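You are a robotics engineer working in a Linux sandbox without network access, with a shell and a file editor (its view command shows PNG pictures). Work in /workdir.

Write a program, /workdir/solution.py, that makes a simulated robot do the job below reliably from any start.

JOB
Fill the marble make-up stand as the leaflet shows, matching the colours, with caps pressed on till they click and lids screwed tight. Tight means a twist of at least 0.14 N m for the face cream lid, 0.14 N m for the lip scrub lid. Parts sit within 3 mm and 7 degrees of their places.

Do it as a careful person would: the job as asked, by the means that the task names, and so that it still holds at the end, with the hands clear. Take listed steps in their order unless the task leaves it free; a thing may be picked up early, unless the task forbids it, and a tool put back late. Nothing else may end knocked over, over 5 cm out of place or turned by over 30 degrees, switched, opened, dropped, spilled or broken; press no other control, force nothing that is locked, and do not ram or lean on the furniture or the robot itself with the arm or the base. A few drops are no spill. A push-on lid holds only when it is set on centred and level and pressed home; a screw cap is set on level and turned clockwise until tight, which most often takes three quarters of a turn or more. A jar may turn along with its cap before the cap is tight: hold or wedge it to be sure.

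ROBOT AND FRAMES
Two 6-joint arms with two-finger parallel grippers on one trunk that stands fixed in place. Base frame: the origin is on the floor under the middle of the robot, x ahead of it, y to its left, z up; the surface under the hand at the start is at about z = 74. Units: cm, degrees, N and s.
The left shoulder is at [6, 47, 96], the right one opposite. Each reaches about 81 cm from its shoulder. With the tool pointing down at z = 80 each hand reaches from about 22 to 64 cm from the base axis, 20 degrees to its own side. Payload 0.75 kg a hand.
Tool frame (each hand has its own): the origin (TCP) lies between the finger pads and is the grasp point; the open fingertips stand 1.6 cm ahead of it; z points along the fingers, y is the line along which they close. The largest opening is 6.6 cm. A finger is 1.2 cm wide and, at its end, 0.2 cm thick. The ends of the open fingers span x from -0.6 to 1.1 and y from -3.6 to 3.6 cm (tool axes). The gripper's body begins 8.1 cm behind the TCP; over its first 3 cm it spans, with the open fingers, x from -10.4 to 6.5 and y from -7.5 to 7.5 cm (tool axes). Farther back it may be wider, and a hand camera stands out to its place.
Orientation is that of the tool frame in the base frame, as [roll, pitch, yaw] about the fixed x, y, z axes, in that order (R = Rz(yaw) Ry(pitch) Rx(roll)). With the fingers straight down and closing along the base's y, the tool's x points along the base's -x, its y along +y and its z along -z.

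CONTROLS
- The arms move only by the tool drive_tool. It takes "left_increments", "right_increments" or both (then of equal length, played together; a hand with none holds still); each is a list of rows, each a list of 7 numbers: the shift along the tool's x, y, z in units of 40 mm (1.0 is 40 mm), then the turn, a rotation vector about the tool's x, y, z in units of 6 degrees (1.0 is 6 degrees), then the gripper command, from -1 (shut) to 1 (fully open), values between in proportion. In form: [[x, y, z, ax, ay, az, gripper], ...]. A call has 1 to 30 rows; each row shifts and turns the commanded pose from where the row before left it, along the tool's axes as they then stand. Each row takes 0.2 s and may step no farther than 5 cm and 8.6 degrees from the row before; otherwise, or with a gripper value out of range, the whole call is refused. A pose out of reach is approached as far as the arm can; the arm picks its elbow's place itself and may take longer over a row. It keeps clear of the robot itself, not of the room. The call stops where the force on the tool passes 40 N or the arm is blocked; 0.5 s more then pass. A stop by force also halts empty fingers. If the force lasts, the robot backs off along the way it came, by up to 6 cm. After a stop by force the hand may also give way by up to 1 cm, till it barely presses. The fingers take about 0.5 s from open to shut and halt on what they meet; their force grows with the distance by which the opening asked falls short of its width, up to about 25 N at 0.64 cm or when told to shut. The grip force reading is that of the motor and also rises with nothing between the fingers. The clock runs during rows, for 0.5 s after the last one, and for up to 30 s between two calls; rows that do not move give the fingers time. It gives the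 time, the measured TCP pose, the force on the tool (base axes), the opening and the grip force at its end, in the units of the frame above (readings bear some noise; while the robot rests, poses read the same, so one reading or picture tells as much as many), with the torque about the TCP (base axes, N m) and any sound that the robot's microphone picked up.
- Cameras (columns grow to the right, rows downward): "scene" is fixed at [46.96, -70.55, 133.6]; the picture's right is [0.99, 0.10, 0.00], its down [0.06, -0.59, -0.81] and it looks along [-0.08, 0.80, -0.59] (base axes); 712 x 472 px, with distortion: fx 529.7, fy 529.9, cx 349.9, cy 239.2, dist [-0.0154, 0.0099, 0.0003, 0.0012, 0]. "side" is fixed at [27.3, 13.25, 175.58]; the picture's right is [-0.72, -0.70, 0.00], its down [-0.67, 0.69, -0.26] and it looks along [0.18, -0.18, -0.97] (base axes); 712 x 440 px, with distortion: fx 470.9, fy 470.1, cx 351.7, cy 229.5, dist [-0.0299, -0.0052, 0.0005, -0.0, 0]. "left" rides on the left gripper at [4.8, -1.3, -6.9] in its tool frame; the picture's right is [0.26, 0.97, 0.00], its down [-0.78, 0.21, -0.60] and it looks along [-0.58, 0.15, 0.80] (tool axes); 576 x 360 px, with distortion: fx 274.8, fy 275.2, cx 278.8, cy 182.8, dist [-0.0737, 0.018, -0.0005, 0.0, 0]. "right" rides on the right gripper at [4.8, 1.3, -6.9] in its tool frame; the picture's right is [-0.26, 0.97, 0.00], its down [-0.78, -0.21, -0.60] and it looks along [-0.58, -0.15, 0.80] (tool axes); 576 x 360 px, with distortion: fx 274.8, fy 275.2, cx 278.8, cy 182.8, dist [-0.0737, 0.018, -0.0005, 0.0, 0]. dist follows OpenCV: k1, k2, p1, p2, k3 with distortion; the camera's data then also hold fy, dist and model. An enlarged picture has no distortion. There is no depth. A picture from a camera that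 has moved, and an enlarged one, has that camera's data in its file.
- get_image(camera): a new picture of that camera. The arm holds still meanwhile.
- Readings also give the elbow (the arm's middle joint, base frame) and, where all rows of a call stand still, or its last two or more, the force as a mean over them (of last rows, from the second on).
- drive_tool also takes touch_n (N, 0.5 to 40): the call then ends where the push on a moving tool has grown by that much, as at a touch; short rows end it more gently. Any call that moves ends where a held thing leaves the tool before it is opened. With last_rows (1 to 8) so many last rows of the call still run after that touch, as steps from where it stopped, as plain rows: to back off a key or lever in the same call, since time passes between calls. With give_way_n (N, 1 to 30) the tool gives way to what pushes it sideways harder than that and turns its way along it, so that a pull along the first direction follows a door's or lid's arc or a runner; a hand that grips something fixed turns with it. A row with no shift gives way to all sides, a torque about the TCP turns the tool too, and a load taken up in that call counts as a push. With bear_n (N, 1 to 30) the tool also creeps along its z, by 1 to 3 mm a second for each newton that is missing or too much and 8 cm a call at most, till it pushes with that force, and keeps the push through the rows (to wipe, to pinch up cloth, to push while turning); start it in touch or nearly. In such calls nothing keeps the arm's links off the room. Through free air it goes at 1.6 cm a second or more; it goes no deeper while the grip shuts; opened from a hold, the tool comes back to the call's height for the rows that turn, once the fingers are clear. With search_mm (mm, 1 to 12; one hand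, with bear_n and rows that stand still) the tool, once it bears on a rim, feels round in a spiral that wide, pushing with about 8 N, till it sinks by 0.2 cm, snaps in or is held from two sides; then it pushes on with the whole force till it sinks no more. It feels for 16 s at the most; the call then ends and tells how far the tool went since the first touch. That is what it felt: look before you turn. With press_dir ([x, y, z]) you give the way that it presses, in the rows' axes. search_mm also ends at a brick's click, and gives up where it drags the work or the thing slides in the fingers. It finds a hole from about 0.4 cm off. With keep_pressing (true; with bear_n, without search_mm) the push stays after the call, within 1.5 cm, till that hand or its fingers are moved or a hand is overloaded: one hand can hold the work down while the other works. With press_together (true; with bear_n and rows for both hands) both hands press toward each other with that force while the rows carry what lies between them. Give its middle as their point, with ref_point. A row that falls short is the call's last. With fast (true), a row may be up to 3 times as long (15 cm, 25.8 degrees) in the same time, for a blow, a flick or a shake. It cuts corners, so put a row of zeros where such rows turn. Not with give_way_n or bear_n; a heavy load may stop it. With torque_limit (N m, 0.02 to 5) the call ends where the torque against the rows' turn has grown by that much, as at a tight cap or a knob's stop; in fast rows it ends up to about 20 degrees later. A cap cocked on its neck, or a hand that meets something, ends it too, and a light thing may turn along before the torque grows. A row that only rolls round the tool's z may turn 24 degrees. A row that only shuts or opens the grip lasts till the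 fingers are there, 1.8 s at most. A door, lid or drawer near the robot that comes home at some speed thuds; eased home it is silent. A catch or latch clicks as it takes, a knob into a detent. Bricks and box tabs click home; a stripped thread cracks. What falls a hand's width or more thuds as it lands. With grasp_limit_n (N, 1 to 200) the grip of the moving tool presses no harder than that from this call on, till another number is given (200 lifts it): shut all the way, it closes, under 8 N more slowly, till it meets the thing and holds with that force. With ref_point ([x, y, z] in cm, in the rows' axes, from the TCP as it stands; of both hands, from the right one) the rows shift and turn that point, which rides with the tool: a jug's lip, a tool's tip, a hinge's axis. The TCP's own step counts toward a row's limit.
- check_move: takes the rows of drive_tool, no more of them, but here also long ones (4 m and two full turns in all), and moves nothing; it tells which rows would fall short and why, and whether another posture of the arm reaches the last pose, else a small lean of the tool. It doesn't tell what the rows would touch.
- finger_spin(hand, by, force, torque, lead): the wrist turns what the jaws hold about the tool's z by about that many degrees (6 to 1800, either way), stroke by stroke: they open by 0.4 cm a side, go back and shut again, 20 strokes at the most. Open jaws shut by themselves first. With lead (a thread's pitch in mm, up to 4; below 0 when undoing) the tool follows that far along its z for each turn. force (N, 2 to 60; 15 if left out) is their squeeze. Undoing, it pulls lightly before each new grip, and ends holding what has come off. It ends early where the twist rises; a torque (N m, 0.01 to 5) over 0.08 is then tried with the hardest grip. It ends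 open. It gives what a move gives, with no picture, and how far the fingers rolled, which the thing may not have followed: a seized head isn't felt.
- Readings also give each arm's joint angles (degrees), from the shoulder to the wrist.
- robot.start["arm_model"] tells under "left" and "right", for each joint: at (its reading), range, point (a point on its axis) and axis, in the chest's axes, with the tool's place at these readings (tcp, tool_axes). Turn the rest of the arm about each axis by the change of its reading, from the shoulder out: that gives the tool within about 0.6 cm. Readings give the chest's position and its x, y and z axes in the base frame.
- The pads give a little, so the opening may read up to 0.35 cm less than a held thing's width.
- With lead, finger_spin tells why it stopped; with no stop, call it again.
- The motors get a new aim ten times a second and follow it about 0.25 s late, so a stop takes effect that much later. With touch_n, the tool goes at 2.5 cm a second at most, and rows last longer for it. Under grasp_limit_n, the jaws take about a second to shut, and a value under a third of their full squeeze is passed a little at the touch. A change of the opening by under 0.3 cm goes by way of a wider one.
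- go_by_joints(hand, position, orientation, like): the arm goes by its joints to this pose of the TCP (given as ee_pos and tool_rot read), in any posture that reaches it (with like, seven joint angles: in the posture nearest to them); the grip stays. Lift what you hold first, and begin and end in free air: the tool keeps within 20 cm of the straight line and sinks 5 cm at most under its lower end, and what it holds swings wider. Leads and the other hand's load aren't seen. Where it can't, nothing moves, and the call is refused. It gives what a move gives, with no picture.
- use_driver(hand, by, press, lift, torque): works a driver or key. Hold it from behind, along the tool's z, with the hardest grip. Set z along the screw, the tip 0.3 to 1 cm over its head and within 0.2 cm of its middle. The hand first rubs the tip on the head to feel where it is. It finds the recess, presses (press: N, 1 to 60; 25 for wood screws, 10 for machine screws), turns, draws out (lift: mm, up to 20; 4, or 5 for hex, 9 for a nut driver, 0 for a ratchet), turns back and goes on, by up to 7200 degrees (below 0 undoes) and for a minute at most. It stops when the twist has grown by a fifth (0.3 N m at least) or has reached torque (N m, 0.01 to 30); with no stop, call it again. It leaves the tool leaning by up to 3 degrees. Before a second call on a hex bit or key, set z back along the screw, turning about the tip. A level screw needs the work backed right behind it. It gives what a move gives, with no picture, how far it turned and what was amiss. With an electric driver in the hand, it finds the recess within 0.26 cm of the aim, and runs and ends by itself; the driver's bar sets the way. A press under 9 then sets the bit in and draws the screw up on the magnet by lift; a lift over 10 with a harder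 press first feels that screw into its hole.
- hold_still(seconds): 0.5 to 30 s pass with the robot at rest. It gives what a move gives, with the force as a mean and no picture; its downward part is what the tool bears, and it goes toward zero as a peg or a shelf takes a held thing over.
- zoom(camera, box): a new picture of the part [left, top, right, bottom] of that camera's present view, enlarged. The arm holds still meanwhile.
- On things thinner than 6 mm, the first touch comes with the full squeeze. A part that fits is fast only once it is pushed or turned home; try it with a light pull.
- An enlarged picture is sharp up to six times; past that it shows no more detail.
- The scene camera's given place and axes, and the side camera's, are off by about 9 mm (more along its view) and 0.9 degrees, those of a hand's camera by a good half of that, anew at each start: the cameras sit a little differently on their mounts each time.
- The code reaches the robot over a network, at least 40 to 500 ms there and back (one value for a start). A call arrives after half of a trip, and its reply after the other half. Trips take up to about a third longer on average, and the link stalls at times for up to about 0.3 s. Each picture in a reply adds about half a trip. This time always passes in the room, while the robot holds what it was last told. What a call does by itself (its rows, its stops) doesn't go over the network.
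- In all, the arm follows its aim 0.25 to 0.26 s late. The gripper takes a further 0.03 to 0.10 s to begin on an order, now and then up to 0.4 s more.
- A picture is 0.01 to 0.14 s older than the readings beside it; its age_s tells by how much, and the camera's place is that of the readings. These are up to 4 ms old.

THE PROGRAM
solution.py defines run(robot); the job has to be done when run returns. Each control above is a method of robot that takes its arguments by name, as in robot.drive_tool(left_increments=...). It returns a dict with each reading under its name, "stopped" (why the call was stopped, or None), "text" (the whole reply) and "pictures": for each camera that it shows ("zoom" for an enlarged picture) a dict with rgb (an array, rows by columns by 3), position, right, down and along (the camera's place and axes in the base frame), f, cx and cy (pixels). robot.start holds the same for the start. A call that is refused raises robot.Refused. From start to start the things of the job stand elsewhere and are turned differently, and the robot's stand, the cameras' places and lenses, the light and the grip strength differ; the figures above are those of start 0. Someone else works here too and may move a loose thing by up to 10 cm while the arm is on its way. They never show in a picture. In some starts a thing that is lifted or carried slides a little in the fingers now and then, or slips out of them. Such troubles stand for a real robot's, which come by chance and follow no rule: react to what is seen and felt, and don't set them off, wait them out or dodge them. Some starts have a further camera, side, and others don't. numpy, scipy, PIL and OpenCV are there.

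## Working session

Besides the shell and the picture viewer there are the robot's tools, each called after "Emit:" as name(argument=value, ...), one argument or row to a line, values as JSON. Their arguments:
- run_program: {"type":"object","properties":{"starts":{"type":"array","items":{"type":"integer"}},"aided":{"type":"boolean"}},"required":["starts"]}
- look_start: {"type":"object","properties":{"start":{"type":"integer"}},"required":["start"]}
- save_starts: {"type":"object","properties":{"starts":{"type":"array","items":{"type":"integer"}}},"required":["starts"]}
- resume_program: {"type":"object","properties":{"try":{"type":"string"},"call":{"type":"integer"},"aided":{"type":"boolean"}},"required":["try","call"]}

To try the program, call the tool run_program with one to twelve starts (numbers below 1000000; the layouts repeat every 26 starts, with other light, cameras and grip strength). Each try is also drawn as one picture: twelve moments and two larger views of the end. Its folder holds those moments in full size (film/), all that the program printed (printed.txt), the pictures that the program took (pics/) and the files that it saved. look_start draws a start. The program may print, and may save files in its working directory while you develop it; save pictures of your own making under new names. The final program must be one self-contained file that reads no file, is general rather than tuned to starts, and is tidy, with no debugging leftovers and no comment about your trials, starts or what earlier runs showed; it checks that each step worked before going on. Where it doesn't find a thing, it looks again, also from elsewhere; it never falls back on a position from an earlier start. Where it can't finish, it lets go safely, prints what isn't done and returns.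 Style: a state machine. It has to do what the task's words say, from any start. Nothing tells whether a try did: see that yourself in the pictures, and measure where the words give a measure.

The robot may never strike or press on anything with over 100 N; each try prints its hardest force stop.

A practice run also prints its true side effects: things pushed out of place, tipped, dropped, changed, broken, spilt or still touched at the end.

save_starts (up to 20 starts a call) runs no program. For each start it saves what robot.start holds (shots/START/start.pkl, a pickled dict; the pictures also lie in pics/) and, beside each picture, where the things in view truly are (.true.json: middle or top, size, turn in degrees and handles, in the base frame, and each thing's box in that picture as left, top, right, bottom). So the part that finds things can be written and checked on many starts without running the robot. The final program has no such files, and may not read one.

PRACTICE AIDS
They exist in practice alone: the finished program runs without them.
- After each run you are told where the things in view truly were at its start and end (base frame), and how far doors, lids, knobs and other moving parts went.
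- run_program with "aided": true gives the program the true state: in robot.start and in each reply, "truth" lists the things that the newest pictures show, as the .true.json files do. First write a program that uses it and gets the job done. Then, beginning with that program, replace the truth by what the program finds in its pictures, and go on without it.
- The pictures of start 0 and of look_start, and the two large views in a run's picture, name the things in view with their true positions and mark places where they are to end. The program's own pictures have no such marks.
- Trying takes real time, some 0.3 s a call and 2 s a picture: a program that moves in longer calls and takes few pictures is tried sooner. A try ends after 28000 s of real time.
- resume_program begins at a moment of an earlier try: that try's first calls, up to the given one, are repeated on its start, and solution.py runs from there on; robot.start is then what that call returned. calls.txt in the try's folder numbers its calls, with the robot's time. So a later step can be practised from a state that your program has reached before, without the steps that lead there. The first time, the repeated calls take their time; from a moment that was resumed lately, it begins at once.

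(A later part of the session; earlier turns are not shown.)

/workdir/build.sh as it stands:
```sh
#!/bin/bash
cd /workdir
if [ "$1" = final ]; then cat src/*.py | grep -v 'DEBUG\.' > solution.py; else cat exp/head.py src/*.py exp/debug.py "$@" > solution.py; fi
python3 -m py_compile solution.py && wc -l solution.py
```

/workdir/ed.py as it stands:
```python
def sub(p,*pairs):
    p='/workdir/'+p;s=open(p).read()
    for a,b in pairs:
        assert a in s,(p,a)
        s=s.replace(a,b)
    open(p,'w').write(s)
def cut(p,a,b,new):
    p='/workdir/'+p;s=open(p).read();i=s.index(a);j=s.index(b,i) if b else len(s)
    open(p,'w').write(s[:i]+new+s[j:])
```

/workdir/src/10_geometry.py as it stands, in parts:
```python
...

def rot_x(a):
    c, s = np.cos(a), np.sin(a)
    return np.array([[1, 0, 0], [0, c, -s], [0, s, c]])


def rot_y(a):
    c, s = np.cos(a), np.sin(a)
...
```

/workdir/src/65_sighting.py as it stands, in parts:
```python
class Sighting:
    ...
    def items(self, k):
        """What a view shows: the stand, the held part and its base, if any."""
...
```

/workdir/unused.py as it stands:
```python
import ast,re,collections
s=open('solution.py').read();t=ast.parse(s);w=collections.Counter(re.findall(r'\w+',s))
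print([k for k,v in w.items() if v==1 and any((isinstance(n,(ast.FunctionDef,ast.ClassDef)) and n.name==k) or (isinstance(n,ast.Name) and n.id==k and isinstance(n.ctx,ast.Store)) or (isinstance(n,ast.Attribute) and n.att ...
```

```bash
cd /workdir; for s in 40 66 92 48 74 41; do echo "--- $s"; grep -m1 -A12 "PICK" runs/025_start$s/printed.txt | cut -c1-210; echo ...; grep -E '!!|~~|Not done|filled|SEARCH|RECOVER' runs/025_start$s/printed.txt | cut -c1-220; done
```

```text
--- 40
== t=187.8 real=247 cpu=15 mem=348 PICK brush at [68.4 -3.5 73.8] lean 0 right cost 61.2 tilt 60 grip 7.3 halt (array([ 45., -27.,  74.]), 0)
    seen None [0. 0. 0.] d1
    seen None [-1.7 -1.6  1.3] d2
    seen 0.74 [-5. -4.  1.] d3
    shut  op 3.13 push 4.3 TRUE [67.8, -4.1, 78.1] foot 74.0 tilt 1 yaw -80.0 
    held stand [ 0.4 -0.7] slip [-4.  -1.   4.7] [-0.6 -1.3  0.1] 101/103 49/83 0/0 55/58 lean 2.2 err [ 7.2 -0.9  1.2] truetilt 3 d4
    held stand [ 0.1 -0. ] slip [-0.7 -0.5  0.9] [0.1 1.1 0.2] 39/50 50/83 0/0 93/101 lean 1.0 err [ 5.6 -1.3  0.8] truetilt 2 d5
    gate [ 0.4 -0.   4. ] op 3.13 push 4.0 TRUE [44.3, -27.4, 78.3] foot 74.2 tilt 2 yaw -4.0 
    down [0.4 0.9 1.7] op 3.13 push 9.0 TRUE [44.3, -27.3, 78.1] foot 74.0 tilt 2 yaw -4.0 
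    away  op 4.78 push -5.6 TRUE [44.5, -27.3, 78.1] foot 74.0 tilt 0 yaw -4.0 
== t=269.6 real=364 cpu=20 mem=348 PICK red lipstick at [59.  30.1 74. ] lean 0 left cost 2.1 tilt 15 grip 4.5 halt None
    seen 0.7 [ 0.3 -0.1 -0.1] d6
    seen 0.81 [ 0.3 -0.2 -0.7] d7
...
    ~~ 1631.3 STOP stopped in row 12 (left hand): the held thing left the tool; the commanded pose is now the measured one op 0.01 tcp [64.9 28.8 87.4] 
!!  pick, yellow pot: stopped in row 12 (left hand): the held thing left the tool; the commanded pose is now the measured one
== 1631.3 RECOVER yellow pot TRUE [63.1, 27.5, 75.8] foot 74.0 tilt 0 yaw -126.0
== 1633.4 SEARCH yellow pot TRUE [63.1, 27.5, 75.8] foot 74.0 tilt 0 yaw -126.0
The stand is filled.
--- 66
== t=174.6 real=238 cpu=15 mem=343 PICK brush at [68.3 -3.5 73.8] lean 0 right cost 60.2 tilt 60 grip 7.3 halt (array([ 45. , -25.5,  74. ]), 0)
    seen None [0. 0. 0.] d1
    seen None [0.6 1.  2.2] d2
    seen 0.74 [-5.2 -2.4  1.9] d3
    shut  op 3.09 push 3.2 TRUE [67.9, -4.1, 78.1] foot 74.0 tilt 0 yaw -80.0 
    held stand [-0.1 -1.1] slip [-2.9 -0.5  5.9] [ 0.1 -3.2 -5.1] 97/108 60/93 0/0 56/59 lean 7.3 err [ 6.7 -1.8  1.4] truetilt 8 d4
    held stand [-0.1  0.1] slip [-0.9 -0.3  1.2] [0.5 1.4 0.2] 32/53 65/94 0/0 93/103 lean 1.0 err [ 4.6 -1.7  1.7] truetilt 2 d5
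    gate [0.  0.8 3.6] op 3.09 push 2.7 TRUE [44.3, -26.0, 78.3] foot 74.2 tilt 2 yaw -5.0 
    down [1.6 1.1 1.6] op 3.09 push 9.2 TRUE [44.4, -26.0, 78.1] foot 74.0 tilt 2 yaw -5.0 
    away  op 4.86 push -4.9 TRUE [44.7, -25.9, 78.1] foot 74.0 tilt 0 yaw -5.0 
== t=250.3 real=349 cpu=20 mem=343 PICK red lipstick at [59.  30.2 74. ] lean 0 left cost 2.1 tilt 20 grip 4.5 halt None
    seen 0.75 [ 0.2  0.4 -0.1] d6
    seen 0.82 [ 0.4 -0.   0.1] d7
...
    ~~ 1140.5 RELEASE MOVED pink lipstick [58.3, 5.4, 78.9] -> [58.1, 5.6, 78.6] tilt 0 yaw -155.0 
The stand is filled.
--- 92
== t=206.4 real=243 cpu=14 mem=338 PICK brush at [68.6 -3.2 73.9] lean 0 right cost 60.3 tilt 60 grip 7.3 halt (array([ 46.5, -25.5,  74. ]), 0)
    seen None [0. 0. 0.] d1
    seen None [-0.3 -3.1  1.5] d2
    seen 0.74 [-3.9 -5.8  1.2] d3
    shut  op 3.13 push 4.2 TRUE [67.8, -4.0, 78.1] foot 74.0 tilt 3 yaw -80.0 
    ~~ 260.2 CARRY INHAND powder brush [ 3.5 11.8  5.7] [55.7, -22.6, 89.8] tilt 31 op 3.13 stop None 
    held stand [ 1.2 -0.3] slip [-4.6 -0.5  5.3] [-0.2 -0.6 -2.5] 107/107 57/85 0/0 58/60 lean 3.4 err [ 6.6 -0.2  0.4] truetilt 4 d4
    held stand [ 0.9 -0.5] slip [-0.6 -0.4  0.3] [-0.1  1.  -0.2] 48/59 59/85 0/0 90/98 lean 0.4 err [ 6.2 -0.5  0.1] truetilt 1 d5
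    gate [-1.7  0.5  3. ] op 3.13 push 3.2 TRUE [45.3, -26.0, 78.4] foot 74.3 tilt 1 yaw -2.0 
    down [-1.   0.9 -0.3] op 3.13 push 7.3 TRUE [45.3, -26.0, 78.1] foot 74.0 tilt 1 yaw -3.0 
    away  op 4.8 push -5.7 TRUE [45.5, -25.9, 78.1] foot 74.0 tilt 0 yaw -3.0 
== t=299.5 real=349 cpu=20 mem=338 PICK red lipstick at [59.2 30.4 74. ] lean 0 left cost 2.1 tilt 15 grip 4.5 halt None
    seen 0.7 [-0.2  0.6 -0.1] d6
...
    ~~ 260.2 CARRY INHAND powder brush [ 3.5 11.8  5.7] [55.7, -22.6, 89.8] tilt 31 op 3.13 stop None 
    ~~ 1260.7 PICK MOVED pink lipstick cap [53.6, -31.3, 75.9] -> [48.7, -24.0, 75.9] tilt 0 yaw -80.0 
!!  pick, pink cap: it is no longer there
== 1260.7 RECOVER pink cap TRUE [48.7, -24.0, 75.9] foot 74.0 tilt 0 yaw -80.0
== 1265.5 SEARCH pink cap TRUE [48.7, -24.0, 75.9] foot 74.0 tilt 0 yaw -80.0
    ~~ 2738.4 CARRY INHAND powder brush [ 6.9 -9.6 -2.5] [52.7, -5.5, 88.4] tilt 12 op 3.15 stop None 
The stand is filled.
--- 48
== t=180.2 real=235 cpu=11 mem=348 PICK yellow pot at [69.2 20.  74. ] lean 0 left cost 13.5 tilt 30 grip 2.6 halt (array([43.5, 36. , 74. ]), 0)
    seen None [-0.2 -0.1 -0. ] d1
    seen 0.93 [-0.2  0.2 -0.3] d2
    seen 0.91 [-0.3 -0.4 -0.1] d3
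    shut  op 4.11 push 2.0 TRUE [68.2, 18.9, 75.9] foot 74.0 tilt 0 yaw -115.0 
    ~~ 229.0 CARRY INHAND lip scrub pot [-10.3   4.2   6.4] [49.7, 33.2, 87.4] tilt 5 op 4.11 stop None 
    held stand [-0.3 -0.2] slip [ 0.1  0.3 -0.3] [ 0.4 -0.2  0.1] 17/18 177/209 0/0 60/86 lean 1.9 err [-1.8 -0.7  0.4] truetilt 2 d4
    held stand [ 0.1 -0.5] slip [-0.2 -0.1  0.3] [-0.1  0.2 -0.2] 14/15 182/209 0/0 113/140 lean 0.1 err [-2.7 -0.4  0.5] truetilt 0 d5
    gate [-0.6 -0.3  4.1] op 4.11 push 3.6 TRUE [42.6, 35.2, 76.2] foot 74.3 tilt 0 yaw 179.0 
    down [ 0.7 -0.7  0.4] op 4.11 push 11.6 TRUE [42.7, 35.1, 75.9] foot 74.0 tilt 1 yaw 179.0 
    away  op 5.63 push -5.8 TRUE [42.8, 35.2, 75.8] foot 74.0 tilt 0 yaw 179.0 
== t=258.0 real=356 cpu=18 mem=348 PICK red lipstick at [41.9 15.8 74. ] lean 0 left cost 1.4 tilt 10 grip 4.5 halt None
    seen 0.68 [-0.  -0.7 -0. ] d6
...
    ~~ 229.0 CARRY INHAND lip scrub pot [-10.3   4.2   6.4] [49.7, 33.2, 87.4] tilt 5 op 4.11 stop None 
    ~~ 405.6 CARRY INHAND orange lipstick [10.  -9.1 -2.7] [57.2, 13.2, 87.9] tilt 1 op 1.31 stop None 
    ~~ 722.5 CARRY INHAND brown lipstick [ 14.5 -12.8  -9.9] [58.2, -1.5, 88.1] tilt 2 op 1.32 stop None 
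    ~~ 875.2 CARRY INHAND orange lipstick cap [-0.3 22.6 -0.5] [36.2, -0.7, 87.4] tilt 1 op 1.85 stop None 
    ~~ 1272.0 CARRY INHAND brown lipstick cap [ 1.  14.3 -1.2] [58.6, -1.9, 87.1] tilt 1 op 1.9 stop None 
    ~~ 1346.1 CARRY INHAND face cream pot [-12.7  11.    4.5] [33.8, 2.4, 87.0] tilt 2 op 4.14 stop None 
    ~~ 1421.8 CARRY INHAND face cream pot [18.   5.  -3.7] [49.1, 14.1, 87.1] tilt 1 op 4.13 stop None 
    ~~ 1516.4 CARRY INHAND lip scrub pot [13.1  3.9 -9.8] [52.3, 3.4, 86.2] tilt 8 op 4.1 stop None 
    ~~ 1859.7 CARRY INHAND lip scrub lid [ 0.  18.6 -1. ] [51.2, 0.0, 85.9] tilt 1 op 3.74 stop None 
    ~~ 2125.2 CARRY INHAND powder brush [-5.  10.4  4.9] [50.7, 7.6, 89.0] tilt 2 op 3.06 stop None 
The stand is filled.
--- 74
== t=186.6 real=242 cpu=11 mem=348 PICK yellow pot at [68.9 19.5 74. ] lean 0 left cost 13.3 tilt 30 grip 2.6 halt (array([43.5, 36. , 74. ]), 0)
    seen 0.92 [-0.2 -0.  -0. ] d1
    seen 0.92 [-0.1  0.1 -0.1] d2
    seen 0.9 [-0.1  0.  -0.4] d3
    shut  op 4.1 push 3.0 TRUE [68.1, 18.9, 75.8] foot 74.0 tilt 0 yaw -115.0 
    held stand [-0.2  0.1] slip [0.3 0.  0.1] [ 0.4 -0.6 -0.1] 17/18 138/179 0/0 59/89 lean 2.1 err [-0.6  0.3  0.3] truetilt 2 d4
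    held stand [ 0.1 -0.1] slip [-0.3 -0.2  0.2] [-0.1  0.4 -0. ] 15/15 150/177 0/0 111/139 lean 0.3 err [-0.5  0.1 -0. ] truetilt 1 d5
    gate [0.1 0.4 3.8] op 4.1 push 3.5 TRUE [42.8, 35.5, 76.2] foot 74.3 tilt 1 yaw 180.0 
    down [ 2.2 -0.2  0.7] op 4.1 push 6.7 TRUE [43.0, 35.4, 75.9] foot 74.0 tilt 1 yaw 180.0 
    away  op 5.61 push -7.0 TRUE [43.1, 35.4, 75.8] foot 74.0 tilt 0 yaw 179.0 
== t=265.8 real=359 cpu=18 mem=348 PICK red lipstick at [41.6 15.6 74. ] lean 0 left cost 1.3 tilt 10 grip 4.5 halt None
    seen 0.66 [-0.1 -0.7 -0.1] d6
    seen 0.78 [0.2 0.2 0. ] d7
...
    ~~ 751.4 CARRY INHAND brown lipstick [ 9.2 -9.1 -7.1] [58.4, -1.5, 88.1] tilt 1 op 1.29 stop None 
    ~~ 911.5 CARRY INHAND orange lipstick cap [ 2.6 16.  -1.1] [36.7, -0.6, 87.4] tilt 1 op 1.89 stop None 
    ~~ 1446.1 CARRY INHAND face cream pot [13.   4.3 -2.7] [48.9, 14.2, 86.9] tilt 1 op 4.1 stop None 
    ~~ 1894.8 CARRY INHAND lip scrub lid [ 0.1 12.2 -0.5] [51.1, -0.1, 85.8] tilt 1 op 3.76 stop None 
The stand is filled.
--- 41
== t=176.7 real=216 cpu=11 mem=344 PICK red lipstick at [41.3 30.4 74.1] lean 0 left cost 2.2 tilt 10 grip 4.5 halt None
    seen 0.62 [-0.  -0.3 -0. ] d1
    seen 0.74 [ 0.5 -0.7 -0.3] d2
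    seen 0.82 [-0.1  0.5  0.5] d3
    shut  op 1.3 push 2.8 TRUE [41.0, 29.8, 77.2] foot 74.0 tilt 1 yaw -125.0 
    held stand [0.2 0.1] slip [-0.   0.6 -0.3] [ 0.2 -0.5 -0.6] 57/57 54/55 89/89 62/67 lean 0.1 err [-0.5  0.8  0.2] truetilt 0 d4
    held stand [-0.1 -0.1] slip [-0.6  0.1 -0.3] [-0.1  0.3 -0.2] 135/135 54/55 131/132 72/74 lean 0.3 err [-1.   0.6 -0.2] truetilt 0 d5
    gate [-0.3  0.5 18.5] op 1.29 push 2.6 TRUE [61.5, 25.4, 80.4] foot 77.3 tilt 1 yaw -66.0 
    down [ 0.9 -0.3  0.4] op 1.29 push 7.2 TRUE [61.6, 25.3, 78.7] foot 75.5 tilt 1 yaw -66.0 
    away  op 2.98 push -5.4 TRUE [61.6, 25.4, 78.7] foot 75.5 tilt 0 yaw -66.0 
    seat 0.85 [-0.9  0.6  0.4] lean 1.8 d6
== t=256.8 real=325 cpu=17 mem=344 PICK orange lipstick at [40.3 36.4 74. ] lean 0 left cost 4.7 tilt 15 grip 4.5 halt None
    seen 0.75 [-0.3 -1.2 -0. ] d7
...
    ~~ 818.5 CARRY INHAND red lipstick cap [-7.2  9.6  3. ] [34.5, 1.3, 87.7] tilt 2 op 1.9 stop None 
    ~~ 1330.0 CARRY INHAND face cream pot [-7.6 10.3  2.5] [34.1, 2.8, 87.4] tilt 2 op 4.13 stop None 
    ~~ 1833.2 CARRY INHAND lip scrub lid [-7.8 11.7  1.5] [37.3, -0.5, 86.2] tilt 2 op 3.81 stop None 
    ~~ 2169.7 CARRY INHAND powder brush [  7.8 -10.2   8.8] [35.8, -3.1, 89.8] tilt 3 op 3.13 stop None 
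The stand is filled.
```

```bash
cd /workdir && cat o1.txt | awk '{printf "%s: %s %s %s ... ", $1,$2,$3,$4; for(i=2;i<=NF;i++){ if (match($i,/\(([0-9]+)\)/)) { c=substr($i,RSTART+1,RLENGTH-2)+0; if (c>12) printf "%s ",$i } }; print $(NF-2),$(NF-1),$NF}'
```

```text
0: redlip:l10(2) oralip:l20(4) pinlip:l25(6) ... UNDONE [] 37
2: redlip:l20(3) oralip:l30(5) pinlip:r40(5) ... UNDONE [] 33
6: yelpot:l35(13)>33,-16 redlip:l15(2) oralip:l20(4) ... yelpot:l35(13)>33,-16 UNDONE [] 44
4: redlip:l20(3) oralip:l25(6) pinlip:l35(6) ... UNDONE [] 32
12: redlip:l20(3) oralip:l30(5) pinlip:l40(7) ... UNDONE [] 50
10: redlip:l25(4) oralip:l35(7) pinlip:l40(8) ... UNDONE [] 54
18: redlip:l20(3) oralip:l30(6) pinlip:l40(8) ... UNDONE [] 61
11: redlip:l20(3) oralip:l30(6) pinlip:l40(7) ... UNDONE [] 76
1: redlip:l15(3) oralip:l20(5) pinlip:l30(6) ... UNDONE [] 55
3: redlip:l15(3) oralip:l25(5) pinlip:l35(7) ... UNDONE [] 63
5: redlip:l25(3) oralip:l25(5) pinlip:l35(6) ... UNDONE [] 32
7: redlip:l15(2) oralip:l20(5) pinlip:l30(7) ... UNDONE [] 24
8: redlip:l20(4) oralip:l30(6) pinlip:l35(7) ... UNDONE [] 26
9: redlip:l15(2) oralip:l25(5) pinlip:l30(5) ... UNDONE [] 18
16: redlip:l20(3) oralip:l30(6) pinlip:l40(7) ... UNDONE [] 32
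17: redlip:l30(4) oralip:l5(6)>38,4 oralip:r35(4) ... UNDONE [] 31
19: redlip:l20(2) oralip:l30(6) pinlip:l40(8) ... teapot:r-20(14)>34,-3 UNDONE [] 54
20: redlip:l20(2) oralip:l25(5) pinlip:l35(9) ... purlip:l60(14) UNDONE [] 48
21: redlip:l10(1) oralip:l10(3) pinlip:l20(4) ... UNDONE [] 46
```

```bash
cd /workdir && python3 - <<'EOF'
from ed import *
sub('src/10_geometry.py',('''def rot_x(a):
    c, s = np.cos(a), np.sin(a)
    return np.array([[1, 0, 0], [0, c, -s], [0, s, c]])


''',''))
EOF
./build.sh final && python3 unused.py; awk 'length>120' solution.py | wc -l; grep -n -i "debug\|open(\|pickle\|truth" solution.py; python3 -m pyflakes solution.py 2>&1 | head; cp solution.py old/final_b.py
```

```text
2187 solution.py
['measure', 'choose', 'examine', 'carry', 'tighten', 'release', 'check', 'recover', 'revisit', 'set_down', 'inspect', 'finish']
0
python3.13: No module named pyflakes
```

Emit:
run_program(
  starts=[23,24,25,100,118,110,106,117,123,124],
)

```text
start 23: the program ran to its end; ended at 2418 s after 1416 calls; force stops 0; side effects: none; picture: runs/026_start23/film.png
truly, at the start (base frame, cm): marble make-up stand middle [52.5, 8.2, 75.5], turned -86.0 degrees; red lipstick middle [40.4, 16.4, 77.2], turned -84.0 degrees; orange lipstick middle [60.9, 40.3, 77.2], turned -106.0 degrees; pink lipstick middle [40.5, 24.8, 77.2], turned -104.0 degrees; purple lipstick middle [52.7, 26.5, 77.2], turned -104.0 degrees; brown lipstick middle [40.8, 29.5, 77.2], turned -92.0 degrees; face cream pot middle [61.6, -9.7, 75.8], turned -83.0 degrees; lip scrub pot middle [59.7, 27.9, 75.8], turned -131.0 degrees; powder brush middle [65.2, -3.4, 78.1], turned -82.0 degrees; red lipstick cap middle [58.9, -17.1, 75.9], turned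 -85.0 degrees; orange lipstick cap middle [48.4, -8.7, 75.9], turned -102.0 degrees; pink lipstick cap middle [37.6, -24.5, 75.9], turned -112.0 degrees; purple lipstick cap middle [39.5, -20.2, 75.9], turned -102.0 degrees; brown lipstick cap middle [41.2, -12.0, 75.9], turned -97.0 degrees; face cream lid middle [67.3, 36.2, 74.7], turned -104.0 degrees; lip scrub lid middle [59.9, -28.9, 74.7], turned -53.0 degrees
truly, at the end (base frame, cm): marble make-up stand middle [52.5, 8.2, 75.5], turned -86.0 degrees; red lipstick middle [55.8, 18.5, 78.6], turned -59.0 degrees; orange lipstick middle [56.2, 13.5, 78.6], turned -153.0 degrees; pink lipstick middle [56.5, 8.5, 78.6], turned 142.0 degrees; purple lipstick middle [56.9, 3.6, 78.6], turned 170.0 degrees; brown lipstick middle [57.2, -1.5, 78.6], turned -167.0 degrees; face cream pot middle [48.8, 15.5, 77.6], turned 92.0 degrees; lip scrub pot middle [49.9, 0.5, 77.6], turned -87.0 degrees; powder brush middle [49.4, 8.0, 79.5], turned -101.0 degrees; red lipstick cap middle [55.8, 18.5, 80.6], turned -87.0 degrees; orange lipstick cap middle [56.2, 13.5, 80.6], turned -132.0 degrees; pink lipstick cap middle [56.5, 8.5, 80.6], turned -111.0 degrees; purple lipstick cap middle [56.9, 3.6, 80.6], turned -75.0 degrees; brown lipstick cap middle [57.2, -1.5, 80.6], turned -34.0 degrees; face cream lid middle [48.8, 15.5, 79.4], turned 171.0 degrees; lip scrub lid middle [49.9, 0.5, 79.4], turned -88.0 degrees
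The stand is filled.

start 24: the program ran to its end; ended at 2752 s after 1542 calls; force stops 0; side effects: none; picture: runs/026_start24/film.png
truly, at the start (base frame, cm): marble make-up stand middle [52.3, -4.0, 75.5], turned -89.0 degrees; red lipstick middle [63.1, 4.2, 77.2], turned -60.0 degrees; orange lipstick middle [39.4, 26.5, 77.2], turned -120.0 degrees; pink lipstick middle [42.1, 16.6, 77.2], turned -113.0 degrees; purple lipstick middle [55.5, 25.4, 77.2], turned -94.0 degrees; brown lipstick middle [52.3, 18.4, 77.2], turned -95.0 degrees; face cream pot middle [61.8, -26.5, 75.8], turned -65.0 degrees; lip scrub pot middle [61.9, 16.4, 75.8], turned -113.0 degrees; powder brush middle [72.4, -19.8, 78.1], turned -80.0 degrees; red lipstick cap middle [65.8, -20.0, 75.9], turned -70.0 degrees; orange lipstick cap middle [47.5, -23.3, 75.9], turned -98.0 degrees; pink lipstick cap middle [43.2, -40.8, 75.9], turned -119.0 degrees; purple lipstick cap middle [49.5, -36.9, 75.9], turned -111.0 degrees; brown lipstick cap middle [43.4, -23.4, 75.9], turned -89.0 degrees; face cream lid middle [47.1, 27.1, 74.7], turned -69.0 degrees; lip scrub lid middle [63.9, -36.9, 74.7], turned -95.0 degrees
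truly, at the end (base frame, cm): marble make-up stand middle [52.3, -4.0, 75.5], turned -89.0 degrees; red lipstick middle [56.1, 6.1, 78.6], turned -43.0 degrees; orange lipstick middle [56.2, 1.1, 78.6], turned 148.0 degrees; pink lipstick middle [56.3, -3.9, 78.6], turned -165.0 degrees; purple lipstick middle [56.4, -8.9, 78.6], turned -109.0 degrees; brown lipstick middle [56.5, -13.9, 78.6], turned -112.0 degrees; face cream pot middle [48.9, 3.5, 77.6], turned 0.0 degrees; lip scrub pot middle [49.3, -11.5, 77.6], turned 180.0 degrees; powder brush middle [49.1, -4.0, 79.5], turned -88.0 degrees; red lipstick cap middle [56.1, 6.1, 80.6], turned -76.0 degrees; orange lipstick cap middle [56.2, 1.1, 80.6], turned -175.0 degrees; pink lipstick cap middle [56.3, -3.9, 80.6], turned 13.0 degrees; purple lipstick cap middle [56.4, -8.9, 80.6], turned -6.0 degrees; brown lipstick cap middle [56.5, -13.9, 80.6], turned -24.0 degrees; face cream lid middle [48.9, 3.5, 79.4], turned 168.0 degrees; lip scrub lid middle [49.3, -11.5, 79.4], turned -173.0 degrees
The stand is filled.

start 25: the program ran to its end; ended at 2321 s after 1568 calls; force stops 0; side effects: none; picture: runs/026_start25/film.png
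truly, at the start (base frame, cm): marble make-up stand middle [51.9, 3.1, 75.5], turned -74.0 degrees; red lipstick middle [53.9, 24.0, 77.2], turned -84.0 degrees; orange lipstick middle [62.2, 29.7, 77.2], turned -95.0 degrees; pink lipstick middle [44.0, 21.5, 77.2], turned -118.0 degrees; purple lipstick middle [51.6, 36.3, 77.2], turned -116.0 degrees; brown lipstick middle [45.7, 35.3, 77.2], turned -83.0 degrees; face cream pot middle [68.1, -19.0, 75.8], turned -100.0 degrees; lip scrub pot middle [61.1, 23.3, 75.8], turned -99.0 degrees; powder brush middle [61.3, -16.0, 78.1], turned -74.0 degrees; red lipstick cap middle [51.2, -21.9, 75.9], turned -119.0 degrees; orange lipstick cap middle [44.0, -14.7, 75.9], turned -94.0 degrees; pink lipstick cap middle [41.7, -23.0, 75.9], turned -50.0 degrees; purple lipstick cap middle [37.9, -10.8, 75.9], turned -55.0 degrees; brown lipstick cap middle [56.1, -20.3, 75.9], turned -101.0 degrees; face cream lid middle [57.5, 35.0, 74.7], turned -118.0 degrees; lip scrub lid middle [72.0, -26.1, 74.7], turned -121.0 degrees
truly, at the end (base frame, cm): marble make-up stand middle [51.9, 3.1, 75.5], turned -74.0 degrees; red lipstick middle [52.9, 13.8, 78.6], turned -95.0 degrees; orange lipstick middle [54.3, 9.0, 78.6], turned -150.0 degrees; pink lipstick middle [55.7, 4.2, 78.6], turned 169.0 degrees; purple lipstick middle [57.1, -0.6, 78.6], turned 136.0 degrees; brown lipstick middle [58.5, -5.4, 78.6], turned -164.0 degrees; face cream pot middle [46.7, 9.4, 77.6], turned 105.0 degrees; lip scrub pot middle [50.9, -5.0, 77.6], turned -165.0 degrees; powder brush middle [48.8, 2.2, 79.5], turned -81.0 degrees; red lipstick cap middle [52.9, 13.8, 80.6], turned -61.0 degrees; orange lipstick cap middle [54.3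, 9.0, 80.6], turned -92.0 degrees; pink lipstick cap middle [55.7, 4.2, 80.6], turned -5.0 degrees; purple lipstick cap middle [57.1, -0.6, 80.6], turned -141.0 degrees; brown lipstick cap middle [58.5, -5.4, 80.6], turned -110.0 degrees; face cream lid middle [46.7, 9.4, 79.4], turned 151.0 degrees; lip scrub lid middle [50.9, -5.0, 79.4], turned 138.0 degrees
The stand is filled.

start 100: the program ran to its end; ended at 2578 s after 1450 calls; force stops 0; side effects: none; picture: runs/026_start100/film.png
truly, at the start (base frame, cm): marble make-up stand middle [53.6, 7.9, 75.5], turned -84.0 degrees; red lipstick middle [40.7, 15.0, 77.2], turned -82.0 degrees; orange lipstick middle [41.7, 26.1, 77.2], turned -102.0 degrees; pink lipstick middle [49.6, 25.8, 77.2], turned -84.0 degrees; purple lipstick middle [65.4, 29.0, 77.2], turned -128.0 degrees; brown lipstick middle [37.2, 22.9, 77.2], turned -81.0 degrees; face cream pot middle [64.7, -19.1, 75.8], turned -50.0 degrees; lip scrub pot middle [68.1, 18.8, 75.8], turned -115.0 degrees; powder brush middle [69.9, -12.3, 78.1], turned -76.0 degrees; red lipstick cap middle [42.2, -11.6, 75.9], turned -71.0 degrees; orange lipstick cap middle [52.9, -10.4, 75.9], turned -119.0 degrees; pink lipstick cap middle [40.7, -17.4, 75.9], turned -93.0 degrees; purple lipstick cap middle [46.4, -10.4, 75.9], turned -97.0 degrees; brown lipstick cap middle [55.1, -14.9, 75.9], turned -70.0 degrees; face cream lid middle [52.5, 32.1, 74.7], turned -72.0 degrees; lip scrub lid middle [58.2, -24.6, 74.7], turned -92.0 degrees
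truly, at the end (base frame, cm): marble make-up stand middle [53.6, 7.9, 75.5], turned -84.0 degrees; red lipstick middle [56.5, 18.2, 78.6], turned -64.0 degrees; orange lipstick middle [57.1, 13.2, 78.6], turned 165.0 degrees; pink lipstick middle [57.6, 8.3, 78.6], turned -63.0 degrees; purple lipstick middle [58.0, 3.3, 78.6], turned -158.0 degrees; brown lipstick middle [58.6, -1.7, 78.6], turned -165.0 degrees; face cream pot middle [49.6, 15.0, 77.6], turned 94.0 degrees; lip scrub pot middle [51.1, 0.1, 77.6], turned -86.0 degrees; powder brush middle [50.4, 7.5, 79.5], turned -40.0 degrees; red lipstick cap middle [56.5, 18.2, 80.6], turned -93.0 degrees; orange lipstick cap middle [57.1, 13.2, 80.6], turned -59.0 degrees; pink lipstick cap middle [57.6, 8.3, 80.6], turned -69.0 degrees; purple lipstick cap middle [58.1, 3.3, 80.6], turned -103.0 degrees; brown lipstick cap middle [58.6, -1.7, 80.6], turned -22.0 degrees; face cream lid middle [49.6, 15.0, 79.4], turned -163.0 degrees; lip scrub lid middle [51.1, 0.1, 79.4], turned -122.0 degrees
pick, teal pot: stopped in row 9 (right hand): the held thing left the tool; the commanded pose is now the measured one
The stand is filled.

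start 118: the program ran to its end; ended at 2380 s after 1530 calls; force stops 0; side effects: none; picture: runs/026_start118/film.png
truly, at the start (base frame, cm): marble make-up stand middle [54.2, 5.2, 75.5], turned -84.0 degrees; red lipstick middle [58.9, 29.5, 77.2], turned -73.0 degrees; orange lipstick middle [37.5, 31.1, 77.2], turned -116.0 degrees; pink lipstick middle [39.9, 22.2, 77.2], turned -67.0 degrees; purple lipstick middle [55.9, 23.7, 77.2], turned -126.0 degrees; brown lipstick middle [53.9, 34.7, 77.2], turned -108.0 degrees; face cream pot middle [59.5, -14.6, 75.8], turned -77.0 degrees; lip scrub pot middle [65.0, 28.1, 75.8], turned -92.0 degrees; powder brush middle [67.9, -4.1, 78.1], turned -80.0 degrees; red lipstick cap middle [56.2, -21.6, 75.9], turned -55.0 degrees; orange lipstick cap middle [38.4, -4.9, 75.9], turned -128.0 degrees; pink lipstick cap middle [53.7, -31.2, 75.9], turned -83.0 degrees; purple lipstick cap middle [34.6, -14.1, 75.9], turned -125.0 degrees; brown lipstick cap middle [41.7, -9.4, 75.9], turned -102.0 degrees; face cream lid middle [63.2, 38.6, 74.7], turned -77.0 degrees; lip scrub lid middle [71.8, -25.1, 74.7], turned -71.0 degrees
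truly, at the end (base frame, cm): marble make-up stand middle [54.2, 5.2, 75.5], turned -84.0 degrees; red lipstick middle [57.2, 15.5, 78.6], turned -87.0 degrees; orange lipstick middle [57.7, 10.5, 78.6], turned -59.0 degrees; pink lipstick middle [58.2, 5.6, 78.6], turned -160.0 degrees; purple lipstick middle [58.6, 0.6, 78.6], turned -121.0 degrees; brown lipstick middle [59.1, -4.4, 78.6], turned 169.0 degrees; face cream pot middle [50.2, 12.3, 77.6], turned 94.0 degrees; lip scrub pot middle [51.7, -2.6, 77.6], turned -176.0 degrees; powder brush middle [51.0, 4.9, 79.5], turned -56.0 degrees; red lipstick cap middle [57.2, 15.5, 80.6], turned -9.0 degrees; orange lipstick cap middle [57.7, 10.5, 80.6], turned -148.0 degrees; pink lipstick cap middle [58.2, 5.6, 80.6], turned -49.0 degrees; purple lipstick cap middle [58.6, 0.6, 80.6], turned -114.0 degrees; brown lipstick cap middle [59.1, -4.4, 80.6], turned -150.0 degrees; face cream lid middle [50.2, 12.3, 79.4], turned 169.0 degrees; lip scrub lid middle [51.7, -2.6, 79.4], turned -150.0 degrees
pick, teal pot: it is no longer there
The stand is filled.

start 110: the program ran to its end; ended at 2379 s after 1547 calls; force stops 0; side effects: none; picture: runs/026_start110/film.png
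truly, at the start (base frame, cm): marble make-up stand middle [54.3, 4.8, 75.5], turned -89.0 degrees; red lipstick middle [42.1, 13.3, 77.2], turned -103.0 degrees; orange lipstick middle [60.9, 42.6, 77.2], turned -72.0 degrees; pink lipstick middle [40.3, 27.0, 77.2], turned -104.0 degrees; purple lipstick middle [49.0, 27.7, 77.2], turned -97.0 degrees; brown lipstick middle [44.1, 31.6, 77.2], turned -60.0 degrees; face cream pot middle [62.2, -16.1, 75.8], turned -101.0 degrees; lip scrub pot middle [67.5, 17.0, 75.8], turned -104.0 degrees; powder brush middle [66.2, -5.9, 78.1], turned -85.0 degrees; red lipstick cap middle [42.4, -20.0, 75.9], turned -99.0 degrees; orange lipstick cap middle [47.6, -17.4, 75.9], turned -75.0 degrees; pink lipstick cap middle [55.9, -29.6, 75.9], turned -67.0 degrees; purple lipstick cap middle [39.1, -9.7, 75.9], turned -121.0 degrees; brown lipstick cap middle [55.8, -12.6, 75.9], turned -63.0 degrees; face cream lid middle [58.5, 33.3, 74.7], turned -102.0 degrees; lip scrub lid middle [61.5, -30.1, 74.7], turned -119.0 degrees
truly, at the end (base frame, cm): marble make-up stand middle [54.3, 4.8, 75.5], turned -89.0 degrees; red lipstick middle [58.3, 14.9, 78.6], turned -66.0 degrees; orange lipstick middle [58.3, 9.9, 78.6], turned -105.0 degrees; pink lipstick middle [58.3, 4.9, 78.6], turned 147.0 degrees; purple lipstick middle [58.4, -0.2, 78.6], turned 176.0 degrees; brown lipstick middle [58.4, -5.1, 78.6], turned -133.0 degrees; face cream pot middle [51.1, 12.3, 77.6], turned -1.0 degrees; lip scrub pot middle [51.2, -2.7, 77.6], turned -1.0 degrees; powder brush middle [51.1, 4.8, 79.5], turned -64.0 degrees; red lipstick cap middle [58.3, 14.9, 80.6], turned -69.0 degrees; orange lipstick cap middle [58.3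, 9.9, 80.6], turned -44.0 degrees; pink lipstick cap middle [58.3, 4.9, 80.6], turned 33.0 degrees; purple lipstick cap middle [58.4, -0.2, 80.6], turned -46.0 degrees; brown lipstick cap middle [58.4, -5.1, 80.6], turned -20.0 degrees; face cream lid middle [51.1, 12.3, 79.4], turned 152.0 degrees; lip scrub lid middle [51.2, -2.7, 79.4], turned 179.0 degrees
The stand is filled.

start 106: the program ran to its end; ended at 2231 s after 1360 calls; force stops 0; side effects: none; picture: runs/026_start106/film.png
truly, at the start (base frame, cm): marble make-up stand middle [52.3, 2.9, 75.5], turned -107.0 degrees; red lipstick middle [54.6, 26.3, 77.2], turned -77.0 degrees; orange lipstick middle [41.8, 38.8, 77.2], turned -117.0 degrees; pink lipstick middle [36.0, 15.8, 77.2], turned -96.0 degrees; purple lipstick middle [41.6, 23.8, 77.2], turned -92.0 degrees; brown lipstick middle [47.2, 24.7, 77.2], turned -85.0 degrees; face cream pot middle [60.7, -19.3, 75.8], turned -85.0 degrees; lip scrub pot middle [61.0, 27.5, 75.8], turned -125.0 degrees; powder brush middle [67.3, -4.3, 78.1], turned -117.0 degrees; red lipstick cap middle [51.5, -20.5, 75.9], turned -110.0 degrees; orange lipstick cap middle [36.6, -13.3, 75.9], turned -112.0 degrees; pink lipstick cap middle [52.1, -26.6, 75.9], turned -64.0 degrees; purple lipstick cap middle [46.1, -20.3, 75.9], turned -88.0 degrees; brown lipstick cap middle [50.2, -15.7, 75.9], turned -72.0 degrees; face cream lid middle [52.3, 35.0, 74.7], turned -96.0 degrees; lip scrub lid middle [66.9, -26.0, 74.7], turned -82.0 degrees
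truly, at the end (base frame, cm): marble make-up stand middle [52.3, 2.9, 75.5], turned -107.0 degrees; red lipstick middle [59.1, 11.3, 78.6], turned -128.0 degrees; orange lipstick middle [57.6, 6.6, 78.6], turned -41.0 degrees; pink lipstick middle [56.1, 1.8, 78.6], turned -120.0 degrees; purple lipstick middle [54.7, -3.0, 78.6], turned -169.0 degrees; brown lipstick middle [53.3, -7.8, 78.6], turned -120.0 degrees; face cream pot middle [51.5, 11.1, 77.6], turned -18.0 degrees; lip scrub pot middle [47.1, -3.3, 77.6], turned -108.0 degrees; powder brush middle [49.2, 3.9, 79.5], turned -135.0 degrees; red lipstick cap middle [59.1, 11.3, 80.6], turned -61.0 degrees; orange lipstick cap middle [57.6, 6.6, 80.6], turned -61.0 degrees; pink lipstick cap middle [56.1, 1.8, 80.6], turned -96.0 degrees; purple lipstick cap middle [54.7, -3.0, 80.6], turned -132.0 degrees; brown lipstick cap middle [53.3, -7.8, 80.6], turned -54.0 degrees; face cream lid middle [51.5, 11.1, 79.4], turned 164.0 degrees; lip scrub lid middle [47.1, -3.3, 79.4], turned -173.0 degrees
The stand is filled.

start 117: the program ran to its end; ended at 2472 s after 1519 calls; force stops 0; side effects: none; picture: runs/026_start117/film.png
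truly, at the start (base frame, cm): marble make-up stand middle [55.8, 5.8, 75.5], turned -80.0 degrees; red lipstick middle [55.2, 24.1, 77.2], turned -70.0 degrees; orange lipstick middle [37.6, 26.4, 77.2], turned -84.0 degrees; pink lipstick middle [43.1, 17.9, 77.2], turned -80.0 degrees; purple lipstick middle [48.1, 26.4, 77.2], turned -108.0 degrees; brown lipstick middle [50.2, 30.8, 77.2], turned -85.0 degrees; face cream pot middle [58.3, -13.4, 75.8], turned -65.0 degrees; lip scrub pot middle [61.7, 25.1, 75.8], turned -105.0 degrees; powder brush middle [69.9, -8.4, 78.1], turned -91.0 degrees; red lipstick cap middle [54.7, -20.6, 75.9], turned -82.0 degrees; orange lipstick cap middle [39.6, -13.9, 75.9], turned -104.0 degrees; pink lipstick cap middle [56.9, -31.0, 75.9], turned -56.0 degrees; purple lipstick cap middle [34.8, -18.9, 75.9], turned -110.0 degrees; brown lipstick cap middle [46.2, -12.7, 75.9], turned -100.0 degrees; face cream lid middle [58.1, 35.5, 74.7], turned -113.0 degrees; lip scrub lid middle [69.2, -17.4, 74.7], turned -118.0 degrees
truly, at the end (base frame, cm): marble make-up stand middle [55.8, 5.8, 75.5], turned -80.0 degrees; red lipstick middle [57.9, 16.3, 78.6], turned -76.0 degrees; orange lipstick middle [58.9, 11.4, 78.6], turned -30.0 degrees; pink lipstick middle [59.7, 6.5, 78.6], turned -149.0 degrees; purple lipstick middle [60.6, 1.6, 78.6], turned 142.0 degrees; brown lipstick middle [61.5, -3.4, 78.6], turned -110.0 degrees; face cream pot middle [51.3, 12.6, 77.6], turned 9.0 degrees; lip scrub pot middle [53.9, -2.2, 77.6], turned -171.0 degrees; powder brush middle [52.6, 5.1, 79.5], turned -98.0 degrees; red lipstick cap middle [57.9, 16.3, 80.6], turned -45.0 degrees; orange lipstick cap middle [58.9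, 11.4, 80.6], turned -123.0 degrees; pink lipstick cap middle [59.7, 6.5, 80.6], turned 19.0 degrees; purple lipstick cap middle [60.6, 1.6, 80.6], turned 133.0 degrees; brown lipstick cap middle [61.5, -3.4, 80.6], turned -38.0 degrees; face cream lid middle [51.3, 12.6, 79.4], turned 153.0 degrees; lip scrub lid middle [53.9, -2.2, 79.4], turned 163.0 degrees
The stand is filled.

start 123: the program ran to its end; ended at 2711 s after 1651 calls; force stops 0; side effects: none; picture: runs/026_start123/film.png
truly, at the start (base frame, cm): marble make-up stand middle [56.3, 6.0, 75.5], turned -92.0 degrees; red lipstick middle [54.9, 28.3, 77.2], turned -81.0 degrees; orange lipstick middle [39.1, 34.8, 77.2], turned -113.0 degrees; pink lipstick middle [34.4, 16.9, 77.2], turned -59.0 degrees; purple lipstick middle [51.9, 36.7, 77.2], turned -53.0 degrees; brown lipstick middle [44.3, 19.7, 77.2], turned -73.0 degrees; face cream pot middle [64.2, -19.0, 75.8], turned -82.0 degrees; lip scrub pot middle [60.0, 29.7, 75.8], turned -93.0 degrees; powder brush middle [57.7, -12.9, 78.1], turned -101.0 degrees; red lipstick cap middle [56.8, -21.1, 75.9], turned -88.0 degrees; orange lipstick cap middle [38.3, -11.7, 75.9], turned -130.0 degrees; pink lipstick cap middle [61.2, -24.3, 75.9], turned -80.0 degrees; purple lipstick cap middle [45.6, -16.5, 75.9], turned -127.0 degrees; brown lipstick cap middle [47.8, -11.9, 75.9], turned -91.0 degrees; face cream lid middle [57.6, 40.1, 74.7], turned -110.0 degrees; lip scrub lid middle [56.3, -30.1, 74.7], turned -71.0 degrees
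truly, at the end (base frame, cm): marble make-up stand middle [56.3, 6.0, 75.5], turned -92.0 degrees; red lipstick middle [60.7, 15.8, 78.6], turned -121.0 degrees; orange lipstick middle [60.5, 10.8, 78.6], turned -175.0 degrees; pink lipstick middle [60.3, 5.8, 78.6], turned -159.0 degrees; purple lipstick middle [60.2, 0.9, 78.6], turned -158.0 degrees; brown lipstick middle [60.0, -4.2, 78.6], turned -147.0 degrees; face cream pot middle [53.4, 13.6, 77.6], turned 87.0 degrees; lip scrub pot middle [52.9, -1.4, 77.6], turned 87.0 degrees; powder brush middle [53.1, 6.1, 79.5], turned -46.0 degrees; red lipstick cap middle [60.7, 15.8, 80.6], turned -43.0 degrees; orange lipstick cap middle [60.5, 10.8, 80.6], turned -74.0 degrees; pink lipstick cap middle [60.3, 5.8, 80.6], turned 4.0 degrees; purple lipstick cap middle [60.2, 0.9, 80.6], turned -72.0 degrees; brown lipstick cap middle [60.0, -4.2, 80.6], turned -27.0 degrees; face cream lid middle [53.4, 13.6, 79.4], turned 140.0 degrees; lip scrub lid middle [52.9, -1.4, 79.4], turned 171.0 degrees
pick, yellow pot: stopped in row 10 (right hand): the held thing left the tool; the commanded pose is now the measured one
pick, teal pot: stopped in row 10 (left hand): the held thing left the tool; the commanded pose is now the measured one
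pick, teal pot: it is no longer there
The stand is filled.

start 124: the program ran to its end; ended at 2415 s after 1492 calls; force stops 0; side effects: none; picture: runs/026_start124/film.png
truly, at the start (base frame, cm): marble make-up stand middle [58.3, 6.6, 75.5], turned -79.0 degrees; red lipstick middle [55.5, 25.0, 77.2], turned -68.0 degrees; orange lipstick middle [51.3, 40.7, 77.2], turned -92.0 degrees; pink lipstick middle [49.0, 24.9, 77.2], turned -63.0 degrees; purple lipstick middle [53.0, 34.4, 77.2], turned -111.0 degrees; brown lipstick middle [37.0, 22.8, 77.2], turned -102.0 degrees; face cream pot middle [59.4, -14.1, 75.8], turned -53.0 degrees; lip scrub pot middle [63.3, 27.6, 75.8], turned -66.0 degrees; powder brush middle [66.1, -18.2, 78.1], turned -116.0 degrees; red lipstick cap middle [52.4, -24.1, 75.9], turned -95.0 degrees; orange lipstick cap middle [44.3, -15.7, 75.9], turned -79.0 degrees; pink lipstick cap middle [45.2, -26.0, 75.9], turned -58.0 degrees; purple lipstick cap middle [39.0, -14.9, 75.9], turned -108.0 degrees; brown lipstick cap middle [50.5, -13.7, 75.9], turned -52.0 degrees; face cream lid middle [59.9, 39.2, 74.7], turned -76.0 degrees; lip scrub lid middle [62.1, -26.5, 74.7], turned -56.0 degrees
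truly, at the end (base frame, cm): marble make-up stand middle [58.3, 6.6, 75.5], turned -79.0 degrees; red lipstick middle [60.4, 17.1, 78.6], turned -88.0 degrees; orange lipstick middle [61.3, 12.2, 78.6], turned -59.0 degrees; pink lipstick middle [62.3, 7.3, 78.6], turned -150.0 degrees; purple lipstick middle [63.2, 2.4, 78.6], turned -179.0 degrees; brown lipstick middle [64.1, -2.5, 78.6], turned -175.0 degrees; face cream pot middle [53.8, 13.3, 77.6], turned 99.0 degrees; lip scrub pot middle [56.6, -1.4, 77.6], turned -171.0 degrees; powder brush middle [55.2, 5.9, 79.5], turned -63.0 degrees; red lipstick cap middle [60.4, 17.1, 80.6], turned -68.0 degrees; orange lipstick cap middle [61.3, 12.2, 80.6], turned 8.0 degrees; pink lipstick cap middle [62.3, 7.3, 80.6], turned 20.0 degrees; purple lipstick cap middle [63.2, 2.4, 80.6], turned -83.0 degrees; brown lipstick cap middle [64.1, -2.5, 80.6], turned 12.0 degrees; face cream lid middle [53.8, 13.3, 79.4], turned -176.0 degrees; lip scrub lid middle [56.6, -1.4, 79.4], turned -155.0 degrees
The stand is filled.
```

```bash
cd /workdir && python3 - <<'EOF'
import numpy as np
D={23:((52.5,8.2,-86),[(55.8,18.5),(56.2,13.5),(56.5,8.5),(56.9,3.6),(57.2,-1.5),(48.8,15.5),(49.9,.5),(49.4,8.0)],(92,-87)),
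24:((52.3,-4,-89),[(56.1,6.1),(56.2,1.1),(56.3,-3.9),(56.4,-8.9),(56.5,-13.9),(48.9,3.5),(49.3,-11.5),(49.1,-4)],(0,180)),
25:((51.9,3.1,-74),[(52.9,13.8),(54.3,9),(55.7,4.2),(57.1,-.6),(58.5,-5.4),(46.7,9.4),(50.9,-5),(48.8,2.2)],(105,-165)),
100:((53.6,7.9,-84),[(56.5,18.2),(57.1,13.2),(57.6,8.3),(58,3.3),(58.6,-1.7),(49.6,15),(51.1,.1),(50.4,7.5)],(94,-86)),
118:((54.2,5.2,-84),[(57.2,15.5),(57.7,10.5),(58.2,5.6),(58.6,.6),(59.1,-4.4),(50.2,12.3),(51.7,-2.6),(51,4.9)],(94,-176)),
110:((54.3,4.8,-89),[(58.3,14.9),(58.3,9.9),(58.3,4.9),(58.4,-.2),(58.4,-5.1),(51.1,12.3),(51.2,-2.7),(51.1,4.8)],(-1,-1)),
106:((52.3,2.9,-107),[(59.1,11.3),(57.6,6.6),(56.1,1.8),(54.7,-3),(53.3,-7.8),(51.5,11.1),(47.1,-3.3),(49.2,3.9)],(-18,-108)),
117:((55.8,5.8,-80),[(57.9,16.3),(58.9,11.4),(59.7,6.5),(60.6,1.6),(61.5,-3.4),(51.3,12.6),(53.9,-2.2),(52.6,5.1)],(9,-171)),
123:((56.3,6,-92),[(60.7,15.8),(60.5,10.8),(60.3,5.8),(60.2,.9),(60,-4.2),(53.4,13.6),(52.9,-1.4),(53.1,6.1)],(87,87)),
124:((58.3,6.6,-79),[(60.4,17.1),(61.3,12.2),(62.3,7.3),(63.2,2.4),(64.1,-2.5),(53.8,13.3),(56.6,-1.4),(55.2,5.9)],(99,-171))}
M=np.array([complex(u,4) for u in(-10,-5,0,5,10)]+[-7.5-3.2j,7.5-3.2j,-3.2j])
for k,(s,P,Y) in D.items():
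    g=complex(*s[:2])+M*np.exp(1j*np.radians(s[2]))
    print(k,'worst mm %.1f'%(10*np.abs(g-np.array([complex(*p) for p in P])).max()),'pot yaw off',[(y-s[2]+45)%90-45 for y in Y])
EOF
sed -n '300,303p' runs/026_start23/calls.txt | cut -c1-400; grep -c -i "click\|snap" runs/026_start*/calls.txt; grep -i -c "thud\|crack" runs/026_start*/calls.txt
```

```text
23 worst mm 1.2 pot yaw off [-2, -1]
24 worst mm 0.9 pot yaw off [-1, -1]
25 worst mm 0.9 pot yaw off [-1, -1]
100 worst mm 1.1 pot yaw off [-2, -2]
118 worst mm 1.4 pot yaw off [-2, -2]
110 worst mm 1.8 pot yaw off [-2, -2]
106 worst mm 1.1 pot yaw off [-1, -1]
117 worst mm 1.5 pot yaw off [-1, -1]
123 worst mm 0.9 pot yaw off [-1, -1]
124 worst mm 1.1 pot yaw off [-2, -2]
300 560.5 s drive_tool
301 560.8 s zoom
302 571.8 s drive_tool
303 578.1 s drive_tool
runs/026_start100/calls.txt:0
runs/026_start106/calls.txt:0
runs/026_start110/calls.txt:0
runs/026_start117/calls.txt:0
runs/026_start118/calls.txt:0
runs/026_start123/calls.txt:0
runs/026_start124/calls.txt:0
runs/026_start23/calls.txt:0
runs/026_start24/calls.txt:0
runs/026_start25/calls.txt:0
runs/026_start100/calls.txt:0
runs/026_start106/calls.txt:0
runs/026_start110/calls.txt:0
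runs/026_start117/calls.txt:0
runs/026_start118/calls.txt:0
runs/026_start123/calls.txt:0
runs/026_start124/calls.txt:0
runs/026_start23/calls.txt:0
runs/026_start24/calls.txt:0
runs/026_start25/calls.txt:0
```

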